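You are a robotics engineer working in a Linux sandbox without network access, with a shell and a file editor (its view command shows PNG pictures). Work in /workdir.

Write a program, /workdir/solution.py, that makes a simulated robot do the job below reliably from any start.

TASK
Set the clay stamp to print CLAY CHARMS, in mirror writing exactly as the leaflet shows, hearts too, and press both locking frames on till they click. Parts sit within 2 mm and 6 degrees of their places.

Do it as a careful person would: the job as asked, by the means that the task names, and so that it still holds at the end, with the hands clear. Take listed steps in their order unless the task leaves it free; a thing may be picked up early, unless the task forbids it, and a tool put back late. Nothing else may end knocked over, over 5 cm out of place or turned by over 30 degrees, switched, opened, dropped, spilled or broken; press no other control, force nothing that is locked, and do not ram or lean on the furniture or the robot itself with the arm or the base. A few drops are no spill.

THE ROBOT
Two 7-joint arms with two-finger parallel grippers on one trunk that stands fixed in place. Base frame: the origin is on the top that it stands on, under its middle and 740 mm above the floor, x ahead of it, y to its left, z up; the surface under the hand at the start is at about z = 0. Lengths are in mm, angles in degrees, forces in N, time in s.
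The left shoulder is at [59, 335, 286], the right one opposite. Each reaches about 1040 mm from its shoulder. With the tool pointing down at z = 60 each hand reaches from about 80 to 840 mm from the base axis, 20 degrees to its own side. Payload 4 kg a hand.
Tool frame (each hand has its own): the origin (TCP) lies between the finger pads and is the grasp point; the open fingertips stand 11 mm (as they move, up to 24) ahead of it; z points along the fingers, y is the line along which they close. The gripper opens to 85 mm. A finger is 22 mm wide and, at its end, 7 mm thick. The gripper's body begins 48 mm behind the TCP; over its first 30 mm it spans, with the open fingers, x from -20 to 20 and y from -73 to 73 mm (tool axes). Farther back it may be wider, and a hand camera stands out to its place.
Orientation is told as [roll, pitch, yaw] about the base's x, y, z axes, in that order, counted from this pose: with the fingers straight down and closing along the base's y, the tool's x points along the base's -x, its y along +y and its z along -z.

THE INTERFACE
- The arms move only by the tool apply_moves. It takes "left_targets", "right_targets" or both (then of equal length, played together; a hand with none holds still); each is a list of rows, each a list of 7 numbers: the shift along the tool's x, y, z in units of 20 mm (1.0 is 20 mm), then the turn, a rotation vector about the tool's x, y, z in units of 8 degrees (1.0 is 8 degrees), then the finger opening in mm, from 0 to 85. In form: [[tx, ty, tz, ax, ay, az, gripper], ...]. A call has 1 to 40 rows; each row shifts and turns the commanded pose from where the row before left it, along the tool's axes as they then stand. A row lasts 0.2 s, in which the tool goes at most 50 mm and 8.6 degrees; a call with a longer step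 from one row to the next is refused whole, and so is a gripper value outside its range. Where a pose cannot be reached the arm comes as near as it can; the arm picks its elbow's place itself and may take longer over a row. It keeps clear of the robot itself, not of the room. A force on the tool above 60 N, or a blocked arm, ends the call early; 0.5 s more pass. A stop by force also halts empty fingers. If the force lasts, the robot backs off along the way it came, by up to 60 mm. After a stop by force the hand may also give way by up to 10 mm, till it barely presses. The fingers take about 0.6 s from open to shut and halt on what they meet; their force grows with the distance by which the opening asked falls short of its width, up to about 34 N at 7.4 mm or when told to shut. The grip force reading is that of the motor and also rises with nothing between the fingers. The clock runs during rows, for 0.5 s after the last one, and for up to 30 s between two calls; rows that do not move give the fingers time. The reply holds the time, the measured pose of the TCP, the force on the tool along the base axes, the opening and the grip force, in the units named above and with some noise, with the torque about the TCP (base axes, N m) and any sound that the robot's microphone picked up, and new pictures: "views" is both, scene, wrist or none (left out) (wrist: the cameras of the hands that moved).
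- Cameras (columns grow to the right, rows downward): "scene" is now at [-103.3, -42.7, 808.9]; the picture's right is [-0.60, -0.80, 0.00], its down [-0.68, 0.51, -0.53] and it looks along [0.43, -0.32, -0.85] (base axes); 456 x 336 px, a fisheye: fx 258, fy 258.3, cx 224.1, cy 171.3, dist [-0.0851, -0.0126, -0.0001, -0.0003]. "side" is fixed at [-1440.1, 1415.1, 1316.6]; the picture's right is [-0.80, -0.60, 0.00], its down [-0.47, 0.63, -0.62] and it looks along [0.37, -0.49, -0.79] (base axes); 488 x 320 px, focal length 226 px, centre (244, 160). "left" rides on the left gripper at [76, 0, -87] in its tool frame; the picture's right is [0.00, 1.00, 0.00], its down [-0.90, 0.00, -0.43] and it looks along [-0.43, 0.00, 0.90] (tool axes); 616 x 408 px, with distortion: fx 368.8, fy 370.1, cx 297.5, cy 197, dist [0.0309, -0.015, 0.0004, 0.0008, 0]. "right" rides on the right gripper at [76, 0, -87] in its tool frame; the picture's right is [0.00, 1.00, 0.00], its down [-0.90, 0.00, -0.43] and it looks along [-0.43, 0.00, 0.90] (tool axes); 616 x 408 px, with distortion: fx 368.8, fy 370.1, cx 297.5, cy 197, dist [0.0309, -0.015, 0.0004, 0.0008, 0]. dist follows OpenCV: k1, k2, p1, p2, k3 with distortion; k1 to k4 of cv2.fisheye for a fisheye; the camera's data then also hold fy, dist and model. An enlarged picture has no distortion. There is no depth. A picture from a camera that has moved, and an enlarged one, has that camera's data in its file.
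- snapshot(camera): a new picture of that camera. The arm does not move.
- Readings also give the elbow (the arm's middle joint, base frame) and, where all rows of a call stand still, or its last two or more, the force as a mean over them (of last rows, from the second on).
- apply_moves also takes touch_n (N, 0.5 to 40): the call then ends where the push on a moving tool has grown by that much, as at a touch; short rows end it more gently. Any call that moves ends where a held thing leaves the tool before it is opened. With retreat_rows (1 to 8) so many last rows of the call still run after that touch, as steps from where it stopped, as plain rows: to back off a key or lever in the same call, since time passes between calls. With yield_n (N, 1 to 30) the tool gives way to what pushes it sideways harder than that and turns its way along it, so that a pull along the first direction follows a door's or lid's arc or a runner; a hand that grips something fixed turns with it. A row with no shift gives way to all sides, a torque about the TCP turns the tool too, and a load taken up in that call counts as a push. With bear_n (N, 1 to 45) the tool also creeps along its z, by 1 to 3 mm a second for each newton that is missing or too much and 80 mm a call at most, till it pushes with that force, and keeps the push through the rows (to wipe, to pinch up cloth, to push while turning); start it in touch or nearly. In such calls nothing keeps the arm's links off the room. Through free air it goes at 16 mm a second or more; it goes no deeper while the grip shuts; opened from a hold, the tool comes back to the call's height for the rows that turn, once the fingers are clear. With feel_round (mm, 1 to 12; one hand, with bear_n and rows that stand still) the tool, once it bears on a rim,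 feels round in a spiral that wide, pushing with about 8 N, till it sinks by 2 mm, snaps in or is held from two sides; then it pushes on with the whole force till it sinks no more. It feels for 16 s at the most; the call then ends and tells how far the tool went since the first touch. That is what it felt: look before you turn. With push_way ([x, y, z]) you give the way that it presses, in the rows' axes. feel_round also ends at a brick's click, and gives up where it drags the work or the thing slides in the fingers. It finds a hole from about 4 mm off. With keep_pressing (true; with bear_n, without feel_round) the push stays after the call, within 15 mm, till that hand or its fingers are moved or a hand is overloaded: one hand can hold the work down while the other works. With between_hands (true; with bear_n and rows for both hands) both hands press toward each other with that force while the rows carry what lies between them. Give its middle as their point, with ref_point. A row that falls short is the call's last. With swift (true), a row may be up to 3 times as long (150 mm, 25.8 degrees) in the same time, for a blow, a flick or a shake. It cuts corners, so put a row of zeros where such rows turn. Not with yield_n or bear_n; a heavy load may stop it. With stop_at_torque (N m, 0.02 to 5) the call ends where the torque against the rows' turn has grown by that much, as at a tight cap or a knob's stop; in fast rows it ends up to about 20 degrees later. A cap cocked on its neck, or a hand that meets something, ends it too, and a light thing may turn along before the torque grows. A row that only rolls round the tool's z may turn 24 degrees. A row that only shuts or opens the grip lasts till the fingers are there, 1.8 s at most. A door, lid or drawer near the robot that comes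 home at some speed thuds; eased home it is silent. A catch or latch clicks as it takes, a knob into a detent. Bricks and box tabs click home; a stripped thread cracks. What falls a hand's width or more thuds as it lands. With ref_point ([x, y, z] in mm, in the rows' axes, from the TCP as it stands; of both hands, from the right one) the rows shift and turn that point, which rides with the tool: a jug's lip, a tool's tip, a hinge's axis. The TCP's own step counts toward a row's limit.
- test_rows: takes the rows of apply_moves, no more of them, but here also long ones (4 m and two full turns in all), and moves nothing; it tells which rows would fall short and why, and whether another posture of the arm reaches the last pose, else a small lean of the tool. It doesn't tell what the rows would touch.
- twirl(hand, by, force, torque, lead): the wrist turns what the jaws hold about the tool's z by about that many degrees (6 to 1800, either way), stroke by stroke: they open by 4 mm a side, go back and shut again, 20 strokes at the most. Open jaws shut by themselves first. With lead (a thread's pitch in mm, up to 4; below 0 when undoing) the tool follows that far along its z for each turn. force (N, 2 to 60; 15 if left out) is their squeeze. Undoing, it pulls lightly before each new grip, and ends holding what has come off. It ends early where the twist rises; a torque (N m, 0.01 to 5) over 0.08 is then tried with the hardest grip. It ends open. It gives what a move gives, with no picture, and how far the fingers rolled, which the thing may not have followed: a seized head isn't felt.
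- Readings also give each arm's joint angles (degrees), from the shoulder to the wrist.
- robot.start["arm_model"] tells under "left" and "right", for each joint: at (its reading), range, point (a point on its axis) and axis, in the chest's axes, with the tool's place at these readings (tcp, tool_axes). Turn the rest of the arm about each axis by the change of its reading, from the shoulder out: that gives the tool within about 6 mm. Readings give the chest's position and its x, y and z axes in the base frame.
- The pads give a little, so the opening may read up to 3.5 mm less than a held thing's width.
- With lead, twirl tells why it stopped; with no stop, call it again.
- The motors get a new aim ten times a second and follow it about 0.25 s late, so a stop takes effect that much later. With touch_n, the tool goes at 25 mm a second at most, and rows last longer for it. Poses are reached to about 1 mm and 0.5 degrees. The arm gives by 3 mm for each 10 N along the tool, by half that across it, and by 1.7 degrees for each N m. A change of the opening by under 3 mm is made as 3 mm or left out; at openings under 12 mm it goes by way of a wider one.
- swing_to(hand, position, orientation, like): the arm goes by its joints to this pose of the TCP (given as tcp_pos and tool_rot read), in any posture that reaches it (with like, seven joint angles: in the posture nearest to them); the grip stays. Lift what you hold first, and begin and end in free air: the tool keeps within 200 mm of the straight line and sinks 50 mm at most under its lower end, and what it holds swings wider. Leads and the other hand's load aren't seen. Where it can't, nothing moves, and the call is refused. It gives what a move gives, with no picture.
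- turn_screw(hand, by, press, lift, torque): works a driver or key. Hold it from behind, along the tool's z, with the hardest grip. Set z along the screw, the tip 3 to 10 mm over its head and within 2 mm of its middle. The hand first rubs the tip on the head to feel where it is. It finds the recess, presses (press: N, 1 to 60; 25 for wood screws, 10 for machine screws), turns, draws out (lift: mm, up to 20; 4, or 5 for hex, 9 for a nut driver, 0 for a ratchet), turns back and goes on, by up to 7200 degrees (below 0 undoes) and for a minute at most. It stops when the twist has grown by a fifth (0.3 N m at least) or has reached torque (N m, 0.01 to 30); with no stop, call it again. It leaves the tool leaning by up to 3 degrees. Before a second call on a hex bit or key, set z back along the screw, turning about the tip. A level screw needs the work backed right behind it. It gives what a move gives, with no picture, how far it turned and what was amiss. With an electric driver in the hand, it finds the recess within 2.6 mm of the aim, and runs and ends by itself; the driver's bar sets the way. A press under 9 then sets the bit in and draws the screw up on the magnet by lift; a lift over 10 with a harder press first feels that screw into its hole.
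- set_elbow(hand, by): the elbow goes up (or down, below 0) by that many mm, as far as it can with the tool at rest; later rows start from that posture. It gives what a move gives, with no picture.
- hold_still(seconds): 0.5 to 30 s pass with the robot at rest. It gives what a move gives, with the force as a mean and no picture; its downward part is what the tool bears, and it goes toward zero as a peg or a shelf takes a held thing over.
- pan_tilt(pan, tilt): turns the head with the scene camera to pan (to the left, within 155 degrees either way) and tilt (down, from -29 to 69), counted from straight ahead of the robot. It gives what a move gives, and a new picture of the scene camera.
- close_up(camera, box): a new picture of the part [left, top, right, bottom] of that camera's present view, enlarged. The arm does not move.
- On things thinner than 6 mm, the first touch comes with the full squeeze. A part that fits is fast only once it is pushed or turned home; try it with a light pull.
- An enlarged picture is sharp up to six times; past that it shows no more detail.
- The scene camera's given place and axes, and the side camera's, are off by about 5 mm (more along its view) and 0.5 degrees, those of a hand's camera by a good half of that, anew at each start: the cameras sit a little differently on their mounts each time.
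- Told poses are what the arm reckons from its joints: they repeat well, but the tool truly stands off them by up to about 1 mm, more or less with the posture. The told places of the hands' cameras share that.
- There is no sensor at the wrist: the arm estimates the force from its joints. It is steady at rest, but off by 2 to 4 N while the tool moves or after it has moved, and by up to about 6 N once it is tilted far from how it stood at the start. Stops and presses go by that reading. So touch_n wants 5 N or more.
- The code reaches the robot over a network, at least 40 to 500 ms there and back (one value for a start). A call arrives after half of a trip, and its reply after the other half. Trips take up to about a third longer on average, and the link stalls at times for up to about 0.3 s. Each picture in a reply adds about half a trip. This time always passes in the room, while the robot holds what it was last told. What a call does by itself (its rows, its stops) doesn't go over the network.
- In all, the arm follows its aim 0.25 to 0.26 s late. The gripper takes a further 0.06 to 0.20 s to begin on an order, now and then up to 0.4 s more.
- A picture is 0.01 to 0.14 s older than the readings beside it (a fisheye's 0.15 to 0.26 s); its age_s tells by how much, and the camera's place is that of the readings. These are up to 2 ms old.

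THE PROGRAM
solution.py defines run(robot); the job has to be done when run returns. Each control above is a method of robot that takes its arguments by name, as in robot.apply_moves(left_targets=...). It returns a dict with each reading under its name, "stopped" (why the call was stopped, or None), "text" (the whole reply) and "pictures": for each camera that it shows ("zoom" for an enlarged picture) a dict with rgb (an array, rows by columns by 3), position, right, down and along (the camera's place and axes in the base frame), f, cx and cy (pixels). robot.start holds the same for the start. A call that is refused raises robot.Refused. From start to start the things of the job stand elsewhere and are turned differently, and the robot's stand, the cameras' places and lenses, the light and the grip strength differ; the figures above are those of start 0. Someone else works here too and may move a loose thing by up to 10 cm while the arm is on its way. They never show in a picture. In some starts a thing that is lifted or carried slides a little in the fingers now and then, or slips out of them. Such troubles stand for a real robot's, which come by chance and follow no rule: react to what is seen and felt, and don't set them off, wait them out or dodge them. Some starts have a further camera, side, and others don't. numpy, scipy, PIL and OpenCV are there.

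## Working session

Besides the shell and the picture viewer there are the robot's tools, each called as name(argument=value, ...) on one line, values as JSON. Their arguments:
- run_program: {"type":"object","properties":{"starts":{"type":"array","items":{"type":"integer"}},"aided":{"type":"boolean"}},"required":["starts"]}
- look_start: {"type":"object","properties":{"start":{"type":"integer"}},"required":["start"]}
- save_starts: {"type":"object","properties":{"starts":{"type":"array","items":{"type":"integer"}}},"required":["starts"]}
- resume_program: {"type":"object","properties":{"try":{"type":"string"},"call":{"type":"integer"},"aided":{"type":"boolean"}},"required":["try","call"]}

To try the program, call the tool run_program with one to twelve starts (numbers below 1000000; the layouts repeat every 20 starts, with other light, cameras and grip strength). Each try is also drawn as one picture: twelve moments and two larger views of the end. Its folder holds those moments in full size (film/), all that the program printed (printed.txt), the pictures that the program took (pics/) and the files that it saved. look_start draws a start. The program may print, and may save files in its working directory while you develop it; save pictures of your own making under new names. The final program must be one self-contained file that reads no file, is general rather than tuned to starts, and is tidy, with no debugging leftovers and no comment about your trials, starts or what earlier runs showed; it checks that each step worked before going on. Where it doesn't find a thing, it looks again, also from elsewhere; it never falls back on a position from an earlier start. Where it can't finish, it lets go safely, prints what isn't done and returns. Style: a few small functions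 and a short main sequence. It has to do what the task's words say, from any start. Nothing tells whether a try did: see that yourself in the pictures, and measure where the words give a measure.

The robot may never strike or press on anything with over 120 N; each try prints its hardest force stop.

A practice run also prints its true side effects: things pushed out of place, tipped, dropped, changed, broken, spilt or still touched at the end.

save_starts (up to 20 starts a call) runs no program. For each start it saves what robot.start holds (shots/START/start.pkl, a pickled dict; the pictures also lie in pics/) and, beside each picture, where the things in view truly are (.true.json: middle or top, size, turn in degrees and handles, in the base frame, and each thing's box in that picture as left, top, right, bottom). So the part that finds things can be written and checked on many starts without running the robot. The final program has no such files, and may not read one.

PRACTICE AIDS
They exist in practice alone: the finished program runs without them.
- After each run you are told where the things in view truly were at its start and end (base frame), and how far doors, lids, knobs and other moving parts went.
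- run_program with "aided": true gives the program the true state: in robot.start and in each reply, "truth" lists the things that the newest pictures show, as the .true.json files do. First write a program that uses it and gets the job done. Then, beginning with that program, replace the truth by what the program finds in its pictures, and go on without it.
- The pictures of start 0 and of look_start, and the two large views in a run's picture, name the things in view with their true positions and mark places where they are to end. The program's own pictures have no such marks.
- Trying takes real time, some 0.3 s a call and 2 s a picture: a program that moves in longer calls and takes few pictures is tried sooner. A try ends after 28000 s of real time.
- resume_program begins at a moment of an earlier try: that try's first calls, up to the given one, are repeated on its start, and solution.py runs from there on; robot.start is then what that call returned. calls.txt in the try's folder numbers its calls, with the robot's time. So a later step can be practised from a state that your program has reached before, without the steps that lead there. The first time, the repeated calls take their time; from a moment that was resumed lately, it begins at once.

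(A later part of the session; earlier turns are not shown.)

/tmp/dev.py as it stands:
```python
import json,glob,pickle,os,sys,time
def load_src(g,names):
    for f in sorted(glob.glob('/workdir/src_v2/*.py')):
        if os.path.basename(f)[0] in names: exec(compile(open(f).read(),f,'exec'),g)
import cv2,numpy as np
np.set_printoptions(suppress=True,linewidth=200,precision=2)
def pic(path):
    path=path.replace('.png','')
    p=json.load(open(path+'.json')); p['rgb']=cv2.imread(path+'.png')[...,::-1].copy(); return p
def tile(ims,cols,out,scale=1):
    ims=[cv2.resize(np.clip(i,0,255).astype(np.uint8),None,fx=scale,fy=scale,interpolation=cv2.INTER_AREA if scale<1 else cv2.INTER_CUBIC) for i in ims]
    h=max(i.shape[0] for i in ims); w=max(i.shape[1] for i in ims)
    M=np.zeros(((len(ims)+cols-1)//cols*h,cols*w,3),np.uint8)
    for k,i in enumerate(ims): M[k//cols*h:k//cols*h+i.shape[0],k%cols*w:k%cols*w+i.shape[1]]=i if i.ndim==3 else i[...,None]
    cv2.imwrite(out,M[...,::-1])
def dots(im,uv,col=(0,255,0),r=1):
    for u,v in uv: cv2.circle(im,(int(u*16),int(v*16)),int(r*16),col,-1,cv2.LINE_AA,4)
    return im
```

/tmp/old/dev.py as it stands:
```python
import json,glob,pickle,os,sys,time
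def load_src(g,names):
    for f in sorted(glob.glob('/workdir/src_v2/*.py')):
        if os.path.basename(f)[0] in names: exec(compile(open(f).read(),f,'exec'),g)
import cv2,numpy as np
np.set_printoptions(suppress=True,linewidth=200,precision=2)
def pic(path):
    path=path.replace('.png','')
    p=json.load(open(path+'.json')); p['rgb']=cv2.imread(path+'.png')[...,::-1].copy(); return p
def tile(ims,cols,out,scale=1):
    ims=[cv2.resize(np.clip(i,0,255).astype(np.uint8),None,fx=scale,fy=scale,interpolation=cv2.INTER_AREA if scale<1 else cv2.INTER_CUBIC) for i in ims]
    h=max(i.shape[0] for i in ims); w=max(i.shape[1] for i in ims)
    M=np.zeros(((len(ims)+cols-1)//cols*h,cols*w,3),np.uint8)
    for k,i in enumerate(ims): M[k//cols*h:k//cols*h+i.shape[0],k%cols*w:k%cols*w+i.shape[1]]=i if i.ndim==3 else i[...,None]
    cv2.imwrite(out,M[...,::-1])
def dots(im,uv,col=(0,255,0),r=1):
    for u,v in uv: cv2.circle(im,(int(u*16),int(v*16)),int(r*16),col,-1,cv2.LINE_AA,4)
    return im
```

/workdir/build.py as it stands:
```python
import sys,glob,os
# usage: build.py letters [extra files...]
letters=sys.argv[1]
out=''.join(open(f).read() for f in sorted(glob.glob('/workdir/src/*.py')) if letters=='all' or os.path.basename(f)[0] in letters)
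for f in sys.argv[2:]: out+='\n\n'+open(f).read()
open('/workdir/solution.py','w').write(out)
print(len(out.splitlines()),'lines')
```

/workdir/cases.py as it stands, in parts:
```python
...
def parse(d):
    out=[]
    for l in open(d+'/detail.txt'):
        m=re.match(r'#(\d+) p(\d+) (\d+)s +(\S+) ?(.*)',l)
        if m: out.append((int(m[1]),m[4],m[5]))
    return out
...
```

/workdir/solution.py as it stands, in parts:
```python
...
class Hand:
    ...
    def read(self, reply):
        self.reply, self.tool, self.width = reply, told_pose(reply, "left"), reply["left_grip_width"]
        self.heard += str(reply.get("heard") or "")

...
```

```bash
cd /workdir && cat src/h_bench.py
```

```text
# ---------------------------------------------------------------- what is known of the table

# Where the hand's camera surveys from: its x, and how far the tool leans outward.
STATIONS = ((760, 25), (530, 25), (330, 25), (300, 0))
SURVEY_Y = (-20, 130, -90)


class Bench:
    """The hand, the loose things, and the slots and rows that are done."""

    def __init__(self, robot):
        self.hand = Hand(robot)
        self.board, self.plate, self.grey = None, pose(turn=(0, 0, 180)), 0.0
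        self.stamps, self.frames, self.filled, self.locked = [], [], set(), set()
        self.surveys, self.calibrated = 0, False

    def row_pose(self, row):
        return self.plate @ pose((0, ROW_Y * (1 - 2 * row), PLATE_THICK))

    def slot_pose(self, slot):
        return self.row_pose(slot[0]) @ pose(((slot[1] - 2.5) * PITCH, 0, -POCKET_DEPTH))

    def floor(self, at):
        on_board = BOARD_Z if covered(at[:2], self.board, 402, 152) else TABLE_Z
        return self.plate[2, 3] + PLATE_THICK if covered(at[:2], self.plate, 90, 52) else on_board

    def mounted(self, but=None):
        """The bodies that stand on the plate."""
        return ([(self.slot_pose(slot), HEAD) for slot in self.filled - {but}]
                + [(self.row_pose(row), bar) for row in self.locked for bar in FRAME.solids])

    def terrain(self, but=None):
        bodies = [(self.board, BOARD_BULK), *((self.plate, solid) for solid in (PLATE_BULK, *PINS)), *self.mounted()]
        bodies += [(stamp.pose, solid) for stamp in self.stamps if stamp is not but for solid in (FOOT, HEAD)]
        return Terrain(bodies + [(T, FRAME_BULK) for T in self.frames], self.hand.leaflet, self.hand.misses)

    def examine(self, views, at):
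        """The stamp near a point, set down on what bears it; two views tell that height themselves."""
        stamp = examine(views, at, self.grey, [(self.plate, PLATE_BULK), *self.mounted()])
        if stamp is None:
            return None
        T, ray = stamp.pose, middle(stamp.pose) - views[-1].eye
        lowest = apply(T, STAMP_CORNERS)[:, 2].min()
        floor = self.floor(middle(T)) if len(views) == 1 else LEVELS[np.abs(LEVELS - lowest).argmin()]
        if len(views) == 1 or abs(floor - lowest) < 3:
            T = pose(ray / ray[2] * (floor - lowest)) @ T
        return stamp._replace(pose=settled(T) if tilt(T) < 4 else T)

    def sits_in(self, stamp, slot):
        glyph, place = LAYOUT[slot[0]][slot[1]], self.slot_pose(slot)
        turn = angle(stamp.pose, place)
        return (stamp.glyph == glyph and gap(stamp.pose, place) < 2.5
                and (min(turn, 180 - turn) if glyph in SYMMETRIC else turn) < 5)

    def sits_on(self, frame, row):
        turn = angle(frame, self.row_pose(row))
        return gap(frame, self.row_pose(row)) < 2.5 and min(turn, 180 - turn) < 3


def station(x, y, lean):
    T = tool_pose((0, 0, 0), 180, (0, -lean, 0))
    return pulled_in(pose((x, y, 400) - (T @ CAMERA)[:3, 3]) @ T)


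def survey(bench):
    """Looks the whole table over, each time from another line, and reads the stamps that are new."""
    hand, views = bench.hand, []
    stations = [station(x, SURVEY_Y[bench.surveys % len(SURVEY_Y)], lean) for x, lean in STATIONS]
    bench.surveys += 1
    for T in stations:
        hand.travel(T, 85)
        views.append(hand.look())
    bench.grey = np.nanpercentile(warmth(top_view(views, TABLE_Z)), 30)
    guesses = [*shifted(find_plate(views, bench.grey, heading(bench.plate)), (-5, 0, 5), (-5, 0, 5)), bench.plate]
    fit_plate(bench, views, guesses, (4, 3, 2, 2), least=0.3)
    if not bench.calibrated:
        calibrate(bench)
        for view in views:
            view.mount(hand.mount)
    if bench.board is None:
        hand.leaflet, bench.board = find_leaflet(views, bench.grey), find_board(views, bench.grey)
    taken = leaflet_height(CELLS, hand.leaflet) > 5
    for row in bench.locked:
        taken |= covered(CELLS, bench.row_pose(row), 100, 26)
    bench.frames = find_frames(views, bench.grey, taken, bench.floor)
    for slot in bench.filled:
        taken |= covered(CELLS, bench.slot_pose(slot), 17, 16)
    read_stamps(bench, stamp_spots(views, bench.grey, bench.board, taken), stations, views)
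    tops = [middle(stamp.pose)[2] + 16 for stamp in bench.stamps] + [T[2, 3] + 36 for T in bench.frames]
    hand.clear_z = max([CLEAR_Z] + [top + 12 for top in tops])


def read_stamps(bench, spots, stations, views):
    """Takes a close look at each spot where no stamp was known, from the station that sees it best."""
    def best_station(spot):
        around = spot + rectangle(22, 22, 0)
        return np.argmin([np.linalg.norm(view.eye - spot) + 500 * (~view.shows(around)).sum() for view in views])

    def known(spot, within):
        return any(np.linalg.norm((middle(stamp.pose) - spot)[:2]) < within for stamp in bench.stamps)

    bench.stamps = [stamp for stamp in bench.stamps
                    if any(np.linalg.norm((middle(stamp.pose) - spot)[:2]) < 8 for spot in spots)]
    for k in reversed(range(len(stations))):
        for spot in spots:
            if best_station(spot) == k and not known(spot, 14):
                if gap(bench.hand.aim, stations[k]) > 10:
                    bench.hand.travel(stations[k])
                spot = views[k].locate(views[k].project(spot), bench.floor(spot) + 20) - (0, 0, 6)
                stamp = bench.examine([bench.hand.look(spot, 34)], spot)
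                if stamp and not known(middle(stamp.pose), 14):
                    bench.stamps.append(stamp)


def calibrate(bench):
    """Finds how the camera really sits on the hand, from three sides of the plate."""
    hand, seen, mount, plate = bench.hand, [], np.eye(4), bench.plate

    def poses(x):
        return pose(x[:3], x[3:6]), pose((*x[6:8], BOARD_Z), (0, 0, x[8]))

    def misses(x):
        sitting, lying = poses(x)
        return np.concatenate([twist(lying @ top, told @ sitting @ T @ top) / (0.3, 0.3, 0.3, 1.5, 0.4, 0.15)
                               for told, T in seen] + [x[:6] / (3, 3, 4, 0.3, 0.3, 0.3)])

    top = pose((0, 0, PLATE_THICK))
    for spin in (180, 90, 0):
        hand.hover(tool_pose((*bench.plate[:2, 3], 110), spin), 85)
        view = hand.look()
        view.mount(mount)
        T, _ = best_fit([view], PLATE, shifted(plate, (-6, 0, 6), (-6, 0, 6), (-8, 0, 8)), (6, 4, 3, 2, 1.5),
                        (50, 50, 20, 0.3, 0.3, 3))
        T, quality = best_fit([view], PLATE, shifted(T, range(-8, 9, 2), (-3, 0, 3)), (2, 1.5, 1, 1, 0.7, 0.7),
                              (9, 9, 3, 0.3, 1, 3))
        seen.append((view.told, np.linalg.inv(view.pose) @ T))
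        found = least_squares(misses, np.r_[np.zeros(6), plate[:2, 3], heading(plate)])
        if quality < 0.45 or np.abs(found.fun).max() > 6:
            raise Trouble("the views of the plate don't agree")
        mount, plate = poses(found.x)
    hand.mount, bench.plate, bench.calibrated = mount, plate, True


def fit_plate(bench, views, guesses, reaches, blinds=(), least=0.45):
    """Takes the plate's pose from the guess that fits best, each with what stands on the plate in the way."""
    mounted = [(np.linalg.inv(bench.plate) @ T, solid) for T, solid in bench.mounted()]
    tries = [fit(views, PLATE, guess, reaches, (6, 6, 0.3, 0.05, 0.05, 3),
                 [*((guess @ T, solid) for T, solid in mounted), *blinds]) for guess in guesses]
    T, quality = max(tries, key=lambda found: found[1])
    if quality < least:
        raise Trouble("the plate is not where it was")
    bench.plate = level(T, T[2, 3])


def look_at_plate(bench, tool):
    """Checks the plate's place, ends included, from above it with the tool turned as given."""
    hand = bench.hand
    camera_side = np.r_[(tool @ CAMERA)[:2, 3] - apply(tool, (0, 0, 100))[:2], 0]
    at = bench.plate[:3, 3] + 25 * camera_side / np.linalg.norm(camera_side) + (0, 0, 115)
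    hand.hover(pose(at, tool[:3, :3]))
    view = hand.look()
    blinds = held_bodies(hand, view)
    fit_plate(bench, [view], shifted(bench.plate, (-4, 0, 4), (-3, 0, 3)), (3, 2, 1.5, 1), blinds)
    if fit([view], PLATE_ENDS, bench.plate, (1.5,), (0.01,) * 6, [*bench.mounted(), *blinds])[1] < 0.4:
        raise Trouble("the plate is not where it was")
```

```bash
cd /workdir && cat src/i_work.py src/z_main.py; cat exp/rec.py
```

```text
# ---------------------------------------------------------------- taking and setting down

def held_bodies(hand, view):
    if not hand.load:
        return []
    T = view.tool @ np.linalg.inv(hand.load.grasp)
    return [(T, solid) for solid in ((FOOT, HEAD) if hand.load.shape is STAMP else FRAME.solids)]


def two_views(hand, tool, at, half, opening):
    """Looks at a point from beside and from the place where the hand starts down to the tool pose."""
    views = []
    for T in (backed(tool, 60) @ pose((-40, 0, 0)), backed(tool)):
        hand.hover(off_mast(T) if not views else T, opening)
        views.append(hand.look(at, half))
    return views


def take(hand, shape, thing, plan):
    """Grips a thing and lifts it a little. Returns False, with open fingers, if it resists that pull."""
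    tool = thing @ plan.grasp.pose
    hand.travel(backed(tool, 35), plan.opening)
    arrived = hand.feel(tool, 12)
    if arrived:
        hand.grip(0)
    if not 0.62 * plan.grasp.width < hand.width < plan.grasp.width + 2.5:
        hand.misses.append(tool)
        hand.grip(plan.opening)
        raise Trouble("the grip missed" if arrived else "the fingers met something on the way down")
    hand.load = Load(shape, np.linalg.inv(thing) @ hand.tool, round(hand.width), thing)
    if hand.feel(raised(hand.aim, 8), 10):
        return True
    if not hand.holds():
        raise Trouble("the load slipped out")
    release(hand)
    return False


def measure_load(hand, view):
    """Finds how the load really lies between the pads. It may have slid or pitched, the less the likelier."""
    load, best = hand.load, (0.3, None)
    held = pose((0, -np.linalg.inv(load.grasp)[1, 3], -15)) @ np.linalg.inv(load.grasp)
    reaches = (1.5, 1, 0.7, 0.5) if load.shape is STAMP else (4, 3, 2, 1, 0.7, 0.5)
    slides = np.array(list(itertools.product(range(-6, 7), (0, 3, 6, 9), range(-20, 21, 4))))
    for cost, (x, z, pitch) in sorted(zip(np.abs(slides) @ (0.04, 0.03, 0.01), slides.tolist())):
        if 1 - cost > best[0]:
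            guess = view.tool @ pose((x, 0, z + 15), (0, pitch, 0)) @ held
            T, quality = fit([view], load.shape, guess, reaches, np.array([1, 1, 1, 2, 2, 2]) * reaches[0] / 1.5)
            best = max(best, (quality - cost, T), key=lambda found: found[0])
    if best[1] is None:
        raise Trouble("what the hand holds can't be made out")
    hand.load = load._replace(grasp=np.linalg.inv(best[1]) @ view.tool)


def lower(hand, target, near):
    """Lowers the load onto its target, feeling round if it catches. Returns whether it came that near."""
    goal = target @ hand.load.grasp
    hand.glide(line(hand.aim, hand.lifted(goal), 10))
    hand.feel(raised(goal, -0.3), 10)
    if hand.tool[2, 3] - goal[2, 3] > near:
        hand.press(8, feel_round=2)
    if not hand.holds():
        raise Trouble("the load slipped out")
    return hand.tool[2, 3] - goal[2, 3] < near


def release(hand):
    hand.grip(hand.load.width + 8)
    hand.load = None
    hand.glide(line(hand.aim, backed(hand.aim, 15), 15))
    hand.rise()


def set_down(hand, target):
    hand.hover(target @ hand.load.grasp)
    lower(hand, target, np.inf)
    release(hand)


def let_go(hand):
    """Sets what is still held back where it was taken, and lifts the hand clear."""
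    hand.grip(hand.opening)
    if hand.holds():
        set_down(hand, hand.load.home)
    hand.load = None
    hand.rise()


# ---------------------------------------------------------------- the steps

def plan_stamp(bench, stamp, slot):
    """A plan that puts the stamp in the slot, else one that stands it where it can be taken better."""
    terrain, tool, glyph = bench.terrain(but=stamp), bench.hand.aim, LAYOUT[slot[0]][slot[1]]
    pockets = [(0, bench.slot_pose(slot) @ pose(turn=(0, 0, turn))) for turn in (0, 180)
               if stamp.glyph == glyph and (turn == 0 or glyph in SYMMETRIC)]
    stages = functools.partial(terrain.stages, terrain.free_spots([stamp.pose, bench.plate]), STAMP_CORNERS)
    fallen = tilt(stamp.pose) > 25
    return first_plan(terrain, tool, stamp.pose, [
        (pockets, stamp_grasps(20, 170)),
        (stages(UPRIGHT) + stages(TIPPED if fallen else [], 0.4), stamp_grasps(100, 80)),
        (stages(LYING if fallen else []), stamp_grasps(100, 80)),
        (stages(UPRIGHT), stamp_grasps(100, 80, (43.5, 136.5, 223.5, 316.5))),
        (stages(UPRIGHT) + stages(LYING, 0.4) + stages([stamp.pose[:3, :3]], 3), stamp_pinches())])


def choose_stamp(bench, glyph):
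    """What strayed onto the plate comes first, then a stamp with that glyph, then one that can't be read."""
    def distance(stamp):
        return tilt(stamp.pose) * 10 + gap(stamp.pose, bench.plate)

    strays = [stamp for stamp in bench.stamps if covered(middle(stamp.pose)[:2], bench.plate, 92, 54)]
    fitting, unread = ([stamp for stamp in bench.stamps if stamp.glyph == g] for g in (glyph, None))
    if not strays + fitting + unread:
        bench.stamps = []
        recheck(bench)
        raise Trouble(f"no stamp {glyph} is in sight")
    return min(strays or fitting or unread, key=distance)


def set_stamp(bench, slot):
    """Moves one stamp: into the slot if it can go there at once, else to a better place."""
    hand, rough = bench.hand, choose_stamp(bench, LAYOUT[slot[0]][slot[1]])
    plan, _ = plan_stamp(bench, rough, slot)
    at = middle(rough.pose)
    stamp = bench.examine(two_views(hand, rough.pose @ plan.grasp.pose, at, 36, plan.opening), at)
    bench.stamps = [other for other in bench.stamps if other is not rough]
    if stamp is None:
        raise Trouble("a stamp is not where it was")
    pockets = {other for other in SLOTS if bench.sits_in(stamp, other)}
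    if pockets:
        bench.filled |= pockets
        return
    if stamp.glyph not in (None, rough.glyph):
        bench.stamps.append(stamp)
        return
    plan, direct = plan_stamp(bench, stamp, slot)
    if not take(hand, STAMP, stamp.pose, plan):
        raise Trouble("a stamp is stuck")
    if direct:
        insert(bench, slot, np.linalg.inv(bench.plate) @ plan.target)
    else:
        set_down(hand, plan.target)
        bench.stamps.append(Stamp(settled(plan.target), stamp.glyph))


def fit_on_plate(bench, place, half, near):
    """Measures the load over its place, which is given in the plate's axes, and brings it down there."""
    hand = bench.hand
    look_at_plate(bench, bench.plate @ place @ hand.load.grasp)
    for _ in range(2):
        hand.hover(bench.plate @ place @ hand.load.grasp)
        view = hand.look(apply(hand.tool, (0, 0, 35)), half)
        measure_load(hand, view)
        fit_plate(bench, [view], [bench.plate], (1.5, 1, 0.7), held_bodies(hand, view))
        if lower(hand, bench.plate @ place, near):
            return release(hand)
    raise Trouble("a part won't go into its place")


def insert(bench, slot, place):
    """Lowers the held stamp into its pocket, lets go and checks how it sits."""
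    hand = bench.hand
    fit_on_plate(bench, place, 55, 3.5)
    hand.hover(hand.aim @ pose((-25, 0, -15)))
    at = middle(bench.slot_pose(slot))
    if not seated(bench, hand.look(at, 30), slot):
        raise Trouble("a stamp doesn't sit in its pocket")
    bench.filled.add(slot)


def seated(bench, view, slot):
    blinds = [(bench.plate, PLATE_BULK), *bench.mounted(but=slot)]
    T, quality = fit([view], STAMP, bench.slot_pose(slot), (1.5, 1, 0.7, 0.5), (3, 3, 3, 4, 4, 4), blinds)
    glyph, _, score = read_glyph(view, T, (0,), 1)
    return quality > 0.45 and score > 0.8 and bench.sits_in(Stamp(T, glyph), slot)


def plan_frame(bench, frame, row):
    """A plan that puts the frame on the row, if one is given, else one that lays it where it can be taken better."""
    terrain = bench.terrain()
    seats = [(0, bench.row_pose(row) @ pose(turn=(0, 0, turn))) for turn in (0, 180) if row is not None]
    spots = terrain.free_spots([frame, bench.plate])
    stages = [(cost, T) for roll in (0, -30, 30, -55, 55)
              for cost, T in terrain.stages(spots, FRAME_BULK.corners, [(roll, 0, 0)], abs(roll) / 30)
              if terrain.over(apply(T, FRAME.points), 8, -1)]
    return first_plan(terrain, bench.hand.aim, frame,
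                      [(seats, frame_grasps(ACROSS)), (stages, frame_grasps(BY_AN_END + BY_A_BAR))])


def look_at_frame(bench, rough):
    """The frame's pose, from two pictures taken side by side across it."""
    hand, views = bench.hand, []
    tool = min((level(rough, rough[2, 3] + 105) @ pose(turn=(0, 0, turn)) @ DOWN for turn in (0, 180)),
               key=lambda T: angle(T, hand.aim) + 999 * (not reachable(pulled_in(T))))
    inward = np.sign(tool[:3, 1] @ (SHOULDER - tool[:3, 3]))
    for aside in (70, 0):
        hand.hover(off_mast(pulled_in(tool @ pose((-20, 0, 0))) @ pose((0, inward * aside, 0))), 85)
        views.append(hand.look())
    others = bench.frames + [bench.row_pose(row) for row in bench.locked]
    frame, quality = examine_frame(views, rough, bench.grey, others, [(bench.plate, PLATE_BULK), *bench.mounted()])
    if quality < 0.5:
        raise Trouble("a frame is not where it was")
    return frame


def set_frame(bench, rough, row):
    """Moves one frame: onto the row and home if it can go there at once, else to a better place."""
    hand, bench.frames = bench.hand, [T for T in bench.frames if T is not rough]
    frame = look_at_frame(bench, rough)
    plan, direct = plan_frame(bench, frame, row)
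    if not take(hand, FRAME, frame, plan):
        rows = {row for row in range(2) if bench.sits_on(frame, row)}
        if not rows:
            raise Trouble("a frame is stuck")
        bench.locked |= rows
    elif direct:
        fit_on_plate(bench, np.linalg.inv(bench.plate) @ plan.target, 120, 4)
        press_frame(bench, row)
    else:
        set_down(hand, plan.target)
        bench.frames.append(level(plan.target, bench.floor(plan.target[:3, 3])))


def choose_frame(bench, row):
    """The frame that lies farthest to the row's side."""
    if not bench.frames:
        raise Trouble("no frame is in sight")
    return min(bench.frames, key=lambda T: gap(T, bench.row_pose(row)) - gap(T, bench.row_pose(1 - row)))


def press_frame(bench, row):
    """Presses on the frame's long bars, a fingertip on either side of the stamps, till it clicks."""
    hand, top = bench.hand, raised(bench.row_pose(row), 10)
    tool = min((backed(top @ pose(turn=(0, 0, turn)) @ DOWN, tip(24)) for turn in (0, 180)),
               key=lambda T: angle(T, hand.aim))
    hand.travel(backed(tool, 25), 24)
    hand.heard = ""
    hand.feel(tool, 6)
    if gap(hand.tool, tool) > 5:
        raise Trouble("a frame stands too high")
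    for force in (32, 44):
        hand.press(force)
        if "snap" in hand.heard or "click" in hand.heard:
            bench.locked.add(row)
            break
    hand.follow(line(hand.aim, raised(hand.aim, 10), 5))
    hand.grip(36)
    if row not in bench.locked:
        raise Trouble("a frame did not click")


def inspect(bench):
    """Looks at the plate from above its two halves. Returns the filled slots and locked rows that look amiss."""
    hand, slots, rows = bench.hand, set(bench.filled), set(bench.locked)
    heads = [(bench.slot_pose(slot), HEAD) for slot in bench.filled]
    for x in (0, -45, 45):
        if slots or rows:
            hand.hover(tool_pose(apply(bench.plate, (x, -28, 100)), heading(bench.plate) - 90), 85)
            view = hand.look()
            fit_plate(bench, [view], shifted(bench.plate, (-4, 0, 4), (-3, 0, 3)), (3, 2, 1.5, 1))
            slots = {slot for slot in slots if not seated(bench, hand.look(middle(bench.slot_pose(slot)), 30), slot)}
            fits = {row: fit([view], FRAME, bench.row_pose(row), (3, 2, 1.5, 1), (3, 3, 3, 2, 2, 2), heads) for row in rows}
            rows = {row for row, (T, quality) in fits.items() if quality < 0.45 or not bench.sits_on(T, row)}
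    return slots, rows


def recheck(bench):
    """Makes sure that the stamps of the open rows still sit in their pockets."""
    amiss = {slot for slot in inspect(bench)[0] if slot[0] not in bench.locked}
    if amiss:
        bench.filled -= amiss
        raise Trouble("a stamp no longer sits in its pocket")


# ---------------------------------------------------------------- the job

MOST_STEPS, MOST_TROUBLES = 70, 12


def next_step(bench):
    """Clears the plate, sets the stamps row by row, then the frames. Returns False when nothing is left."""
    strays = [T for T in bench.frames if covered(apply(T, FRAME.points)[:, :2], bench.plate, 88, 50).any()]
    empty = [slot for slot in SLOTS if slot not in bench.filled]
    unlocked = [row for row in range(2) if row not in bench.locked]
    if strays:
        set_frame(bench, strays[0], None)
    elif empty:
        set_stamp(bench, empty[0])
    elif unlocked:
        recheck(bench)
        set_frame(bench, choose_frame(bench, unlocked[0]), unlocked[0])
    return bool(empty or unlocked)


def report(bench, slots, rows):
    for row, column in sorted(set(SLOTS) - bench.filled | slots):
        print(f"Not done: the stamp {LAYOUT[row][column]} in row {row + 1}, pocket {column + 1}")
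    for row in sorted({0, 1} - bench.locked | rows):
        print(f"Not done: the frame of row {row + 1}")


def run(robot):
    bench, lost, troubles, amiss = Bench(robot), True, 0, (set(), set())
    park_right_arm(robot)
    for _ in range(MOST_STEPS):
        try:
            if lost:
                let_go(bench.hand)
                if troubles > MOST_TROUBLES:
                    break
                survey(bench)
                lost = False
            if not next_step(bench):
                amiss = inspect(bench)
                bench.hand.hover(raised(bench.hand.aim, 150))
                break
        except (Trouble, robot.Refused) as trouble:
            print(f"Looking again: {trouble}")
            lost, troubles = True, troubles + 1
    report(bench, *amiss)
import pickle, time, traceback
MODEL={'arm_model': {'left': {'at': [-5.69, 16.2, -38.34, 88.46, 10.2, 78.86, 146.49], 'range': [[-175.0, 175.0], [-126.0, 126.0], [-175.0, 175.0], [2.0, 145.0], [-175.0, 175.0], [-117.0, 117.0], [-175.0, 175.0]], 'point': [[60.0, 330.0, -128.3], [59.5, 335.3, 0.0], [117.2, 347.5, 202.1], [172.4, 348.0, 405.2], [339.6, 229.7, 366.1], [426.2, 172.2, 345.7], [426.2, 172.1, 178.2]], 'axis': [[0.0, 0.0, -1.0], [-0.0992, 0.9951, 0.0], [0.2776, 0.0277, 0.9603], [0.5151, 0.8395, -0.1731], [0.8181, -0.5417, -0.1929], [0.5522, 0.8337, 0.0007], [0.0006, 0.0004, -1.0]], 'slides': [False, False, False, False, False, False, False], 'tcp': [426.3, 172.2, 36.2], 'tool_axes': [[-1.0, 0.0001, -0.0006], [0.0001, 1.0, 0.0004], [0.0006, 0.0004, -1.0]]}, 'right': {'at': [-7.64, 17.63, -39.52, 95.56, 11.69, 70.93, 145.64], 'range': [[-175.0, 175.0], [-126.0, 126.0], [-175.0, 175.0], [2.0, 145.0], [-175.0, 175.0], [-117.0, 117.0], [-175.0, 175.0]], 'point': [[60.0, -330.0, -128.3], [59.3,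 -335.3, 0.0], [121.6, -350.1, 200.5], [181.6, -353.2, 402.3], [341.0, -236.4, 335.8], [423.6, -179.7, 301.4], [423.7, -179.2, 133.9]], 'axis': [[0.0, 0.0, 1.0], [0.1329, 0.9911, 0.0], [-0.3002, 0.0403, -0.953], [-0.4985, 0.8452, 0.1927], [-0.7804, -0.5343, 0.3248], [-0.5647, 0.8253, 0.001], [-0.001, -0.002, 1.0]], 'slides': [False, False, False, False, False, False, False], 'tcp': [423.8, -178.9, -8.1], 'tool_axes': [[-1.0, -0.0004, -0.001], [-0.0004, 1.0, 0.002], [0.001, 0.002, -1.0]]}}}
class Rec:
    def __init__(s, robot):
        s.r=robot; s.Refused=robot.Refused; s.start=robot.start; [s.start.setdefault(k,v) for k,v in MODEL.items()]; s.start.setdefault('pictures',{}).setdefault('left',{'cx':303,'cy':202,'f':369}); s.log=[('start',{},s.strip(robot.start))]; s.t=0; s.pics=0
    def strip(s,o):
        o=dict(o); o['pictures']={k:{a:b for a,b in p.items() if a!='rgb'} for k,p in o.get('pictures',{}).items()}
        return o
    def __getattr__(s,name):
        def call(**k):
            try: o=getattr(s.r,name)(**k)
            except s.Refused as e:
                s.log.append((name,k,{'refused':str(e)})); say('REFUSED',name,e); raise
            s.log.append((name,k,s.strip(o))); s.t=o.get('t',s.t); s.pics+=name=='close_up'
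            if o.get('stopped'): say('   stopped:',o['stopped'][:90],o.get('left_ft_force'))
            if name=='swing_to' and k['hand']=='left': say('   UNFLIP',o['left_joint angles'])
            if 'short by' in o['text']: say('   short:',[l for l in o['text'].split('\n') if 'short by' in l][0][:200])
            for l in o['text'].split('\n'):
                if 'heard' in l.lower(): say('   SOUND',l[:150])
            return o
        return call
    def save(s): pickle.dump(s.log,open('log.pkl','wb'))
def say(*a):
    with open('detail.txt','a') as f: print('#%d p%d %.0fs'%(len(REC.log)-1,REC.pics,REC.t),*a,file=f)
def brief(T): return '(%.1f %.1f %.1f h%.1f t%.1f)'%(*T[:3,3],heading(T),tilt(T))
def spy(name,after=None,before=None,owner=None):
    f=getattr(owner,name) if owner else globals().get(name)
    if f is None: return
    def g(*a,**k):
        pre=before(*a,**k) if before else None
        try: r=f(*a,**k)
        except Trouble as e:
            if not hasattr(e,'said'): e.said=1; say('TROUBLE in',name,e)
            raise
        if after: say(name,after(r,pre,*a,**k))
        return r
    if owner: setattr(owner,name,g)
    else: globals()[name]=g
LASTFIT=[0]
_fit=fit
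def fit(*a,**k):
    r=_fit(*a,**k); LASTFIT[0]=max(LASTFIT[0],r[1]); return r
def q():
    v=LASTFIT[0]; LASTFIT[0]=0; return 'q%.2f'%v
spy('survey',lambda r,p,b:'plate %s stamps %s frames %s leaflet %s'%(brief(b.plate),' '.join('%s(%.0f,%.0f)'%(s.glyph,*s.pose[:2,3]) for s in b.stamps),[brief(T) for T in b.frames],b.hand.leaflet))
spy('calibrate',lambda r,p,b:twist(np.eye(4),b.hand.mount).round(2).tolist())
spy('examine',lambda r,p,b,views,at:'%d %s %s'%(len(views),r and (r.glyph,brief(r.pose)),q()),lambda *a:q(),owner=Bench)
spy('plan_stamp',lambda r,p,b,st,slot:'%s %s direct=%s cost %.1f open %d lean %.0f -> %s'%(slot,st.glyph,r[1],r[0].cost,r[0].opening,tilt(st.pose@r[0].grasp.pose@DOWN),brief(r[0].target)))
spy('take',lambda r,p,h,*a:'%s width %.1f force %s'%(r,h.width,h.reply['left_ft_force']))
spy('measure_load',lambda r,p,h,v:'%s %s'%(twist(np.linalg.inv(p),np.linalg.inv(h.load.grasp)).round(1),q()),lambda h,v:(q(),h.load.grasp)[1])
spy('fit_plate',lambda r,p,b,*a,**k:'%s %s'%(twist(p,b.plate).round(1)[[0,1,2,5]],q()),lambda b,*a,**k:(q(),b.plate)[1])
spy('lower',lambda r,p,h,T,*a:'%s off %s force %s'%(r,twist(T,h.tool@np.linalg.inv(h.load.grasp)).round(1),h.reply['left_ft_force']))
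spy('press',lambda r,p,h,*a,**k:'%s moved %s force %s'%(a,(h.tool[:3,3]-p).round(1),h.reply['left_ft_force']),lambda h,*a,**k:h.tool[:3,3],owner=Hand)
spy('plan_frame',lambda r,p,b,F,row:'%s %s direct=%s cost %.1f open %d lean %.0f -> %s'%(row,brief(F),r[1],r[0].cost,r[0].opening,tilt(F@r[0].grasp.pose@DOWN),brief(r[0].target)))
spy('examine_frame',lambda r,p,*a:'%s q%.2f'%(brief(r[0]),r[1]))
spy('seated',lambda r,p,*a:'%s %s'%(r,q()),lambda *a:q())
spy('inspect',lambda r,p,*a:r)
for n in ('look_at_plate','set_stamp','insert','fit_on_plate','set_down','let_go','set_frame','look_at_frame','press_frame'): spy(n)
_run=run
def run(robot):
    global REC
    np.set_printoptions(suppress=True,linewidth=200,precision=1)
    REC=Rec(robot); t0=time.time()
    try: _run(REC)
    finally:
        REC.save(); print('calls',len(REC.log),'pics',REC.pics,'sim %.0f'%REC.t,'real %.0f'%(time.time()-t0))
```

```bash
cd /workdir && cp -r src src_v3 && cat t43.py && echo ------- && cat t13.py && cat dev.py ed.py && grep -l "open 3[4-9]\|open 4" runs/02*/detail.txt | head -20; grep -h "plan_stamp" runs/02[0-3]*/detail.txt | grep -o "open [0-9]*" | sort | uniq -c
```

```text
from t13 import *
cases=pickle.load(open('t42.pkl','rb')); a,n=map(int,sys.argv[1:3]); bad=0; tot=0
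only=eval(sys.argv[3]) if len(sys.argv)>3 else None
for k,(filled,P) in list(enumerate(cases))[a::n]:
    if only and k not in only: continue
    b=mkbench(k%20); b.filled=filled; T=b.plate@P; t0=time.time(); tot+=1
    desc='%d n%d at %s eul %s'%(k,len(filled),middle(P).round(),np.round(Rotation.from_matrix(P[:3,:3]).as_euler('ZXZ',degrees=True)))
    try:
        plan,direct=plan_stamp(b,Stamp(T,None),SLOTS[len(filled)])
        if only: print(desc,'cost %.1f w %d lean %.0f -> t%.0f lean %.0f'%(plan.cost,plan.grasp.width,tilt(T@plan.grasp.pose@DOWN),tilt(plan.target),tilt(plan.target@plan.grasp.pose@DOWN)),'%.1fs'%(time.time()-t0))
    except Trouble as e: print(desc,e,'%.1fs'%(time.time()-t0),flush=True); bad+=1
print(bad,'of',tot)
-------
from lay import *
load_src(globals(),'abcdefghi')
def mkbench(s,rng=None):
    b=Bench.__new__(Bench); b.filled=set(); b.locked=set(); b.stamps=[]; b.frames=[]
    class H: pass
    b.hand=H(); b.hand.misses=[]; b.board=pose((470,-30,0)); b.plate=pose((470,-40,9),(0,0,180)); b.hand.leaflet=np.array([646,-204.]); b.hand.aim=tool_pose((470,-40,100),180)
    for t in truth(s):
        c=np.array(t['centre']); n=t['name'].split()
        if t['size'][0]==180: b.plate=pose((*c[:2],9),(0,0,t['yaw']))
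        elif t['size'][0]==800: b.board=pose((*c[:2],0),(0,0,t['yaw']))
        elif n[-1]=='frame': b.frames.append(pose(c-(0,0,5),(0,0,t['yaw'])))
        elif n[-1]=='stamp':
            g=n[1].upper() if n[0]=='letter' else '*'
            yaw=t['yaw'] if rng is None else rng.uniform(0,360)
            rest={0:(0,0,0),90:(0,90,0),101:(101.5,0,0)}.get(t['tilt'],(t['tilt'],0,0))
            T=pose(c,(0,0,yaw))@pose(turn=rest)@pose(-STAMP_MIDDLE)
            b.stamps.append(Stamp(T,g))
    return b
if __name__=='__main__':
  for s in eval(sys.argv[1]):
    b=mkbench(s); out=[]; t0=time.time(); tm=0
    for slot in SLOTS:
        g=LAYOUT[slot[0]][slot[1]]
        for k in range(5):
            c=[x for x in b.stamps if x.glyph==g]
            if not c: out.append(g+'?'); b.filled.add(slot); break
            st=min(c,key=lambda x:tilt(x.pose)*10+gap(x.pose,b.plate)); t1=time.time()
            try: plan,direct=plan_stamp(b,st,slot)
            except Trouble as e: out.append('%s FAIL %s'%(g,st.pose[:3,3])); break
            tm=max(tm,time.time()-t1)
            b.stamps=[x for x in b.stamps if x is not st]
            lean=tilt(st.pose@plan.grasp.pose@DOWN); b.hand.aim=plan.target@plan.grasp.pose
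            out.append('%s%s%.1f%s'%(g,'' if direct else '>%d>'%tilt(plan.target),plan.cost,'/%d'%lean if lean>2 else ''))
            if direct: b.filled.add(slot); break
            b.stamps.append(Stamp(settled(plan.target),g))
    print(s,' '.join(out),'| %.0fs max %.1f'%(time.time()-t0,tm),flush=True)
import json,glob,pickle,os,sys,time
def load_src(g,names):
    for f in sorted(glob.glob('/workdir/src/*.py')):
        if os.path.basename(f)[0] in names: exec(compile(open(f).read(),f,'exec'),g)
import cv2,numpy as np
np.set_printoptions(suppress=True,linewidth=200,precision=2)
def pic(path):
    path=path.replace('.png','')
    p=json.load(open(path+'.json')); p['rgb']=cv2.imread(path+'.png')[...,::-1].copy(); return p
def tile(ims,cols,out,scale=1):
    ims=[cv2.resize(np.clip(i,0,255).astype(np.uint8),None,fx=scale,fy=scale,interpolation=cv2.INTER_AREA if scale<1 else cv2.INTER_CUBIC) for i in ims]
    h=max(i.shape[0] for i in ims); w=max(i.shape[1] for i in ims)
    M=np.zeros(((len(ims)+cols-1)//cols*h,cols*w,3),np.uint8)
    for k,i in enumerate(ims): M[k//cols*h:k//cols*h+i.shape[0],k%cols*w:k%cols*w+i.shape[1]]=i if i.ndim==3 else i[...,None]
    cv2.imwrite(out,M[...,::-1])
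def dots(im,uv,col=(0,255,0),r=1):
    for u,v in uv: cv2.circle(im,(int(u*16),int(v*16)),int(r*16),col,-1,cv2.LINE_AA,4)
    return im
def sub(f,a,b):
    f='/workdir/src/'+f if '/' not in f else f
    s=open(f).read(); assert s.count(a)==1,(f,s.count(a),a); open(f,'w').write(s.replace(a,b))
def between(f,a,b,new):
    f='/workdir/src/'+f if '/' not in f else f
    s=open(f).read(); i=s.index(a); j=s.index(b,i+1) if b else len(s); open(f,'w').write(s[:i]+new+s[j:])
runs/020_start20/detail.txt
runs/020_start21/detail.txt
runs/020_start23/detail.txt
runs/020_start25/detail.txt
runs/020_start26/detail.txt
runs/020_start27/detail.txt
runs/020_start28/detail.txt
runs/020_start29/detail.txt
runs/020_start38/detail.txt
runs/021_start34/detail.txt
runs/021_start42/detail.txt
runs/021_start44/detail.txt
runs/021_start50/detail.txt
runs/021_start51/detail.txt
runs/021_start52/detail.txt
runs/021_start53/detail.txt
runs/021_start55/detail.txt
runs/021_start57/detail.txt
runs/021_start59/detail.txt
runs/022_start51/detail.txt
     16 open 26
      4 open 27
    970 open 31
    169 open 32
      2 open 37
     13 open 40
```

```bash
cd /workdir && python build.py all && python - <<'E'
import ast,collections,re
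src=open('solution.py').read()
t=ast.parse(src)
names=collections.Counter(re.findall(r'[A-Za-z_]\w*',src))
defs=[]
for n in ast.walk(t):
    if isinstance(n,(ast.FunctionDef,ast.ClassDef)): defs.append(n.name)
    if isinstance(n,ast.Name) and isinstance(n.ctx,ast.Store): defs.append(n.id)
    if isinstance(n,ast.Attribute) and isinstance(n.ctx,ast.Store): defs.append(n.attr)
print([d for d in set(defs) if names[d]<2])
for f in ast.walk(t):
    if isinstance(f,ast.FunctionDef):
        st={n.id for n in ast.walk(f) if isinstance(n,ast.Name) and isinstance(n.ctx,ast.Store)}|{a.arg for a in f.args.args}
        ld={n.id for n in ast.walk(f) if isinstance(n,ast.Name) and isinstance(n.ctx,ast.Load)}
        if st-ld-{'_','self'}: print(f.name,st-ld-{'_','self'})
print([ (f.name,f.end_lineno-f.lineno+1) for f in ast.walk(t) if isinstance(f,ast.FunctionDef) and f.end_lineno-f.lineno>19])
print(sum(isinstance(f,ast.FunctionDef) for f in ast.walk(t)))
print([i+1 for i,l in enumerate(src.splitlines()) if len(l)>120])
E
```

```text
1434 lines
['run']
[('fit', 28), ('examine', 22), ('best_plan', 25), ('survey', 26), ('calibrate', 27), ('set_stamp', 24)]
142
[1376]
```

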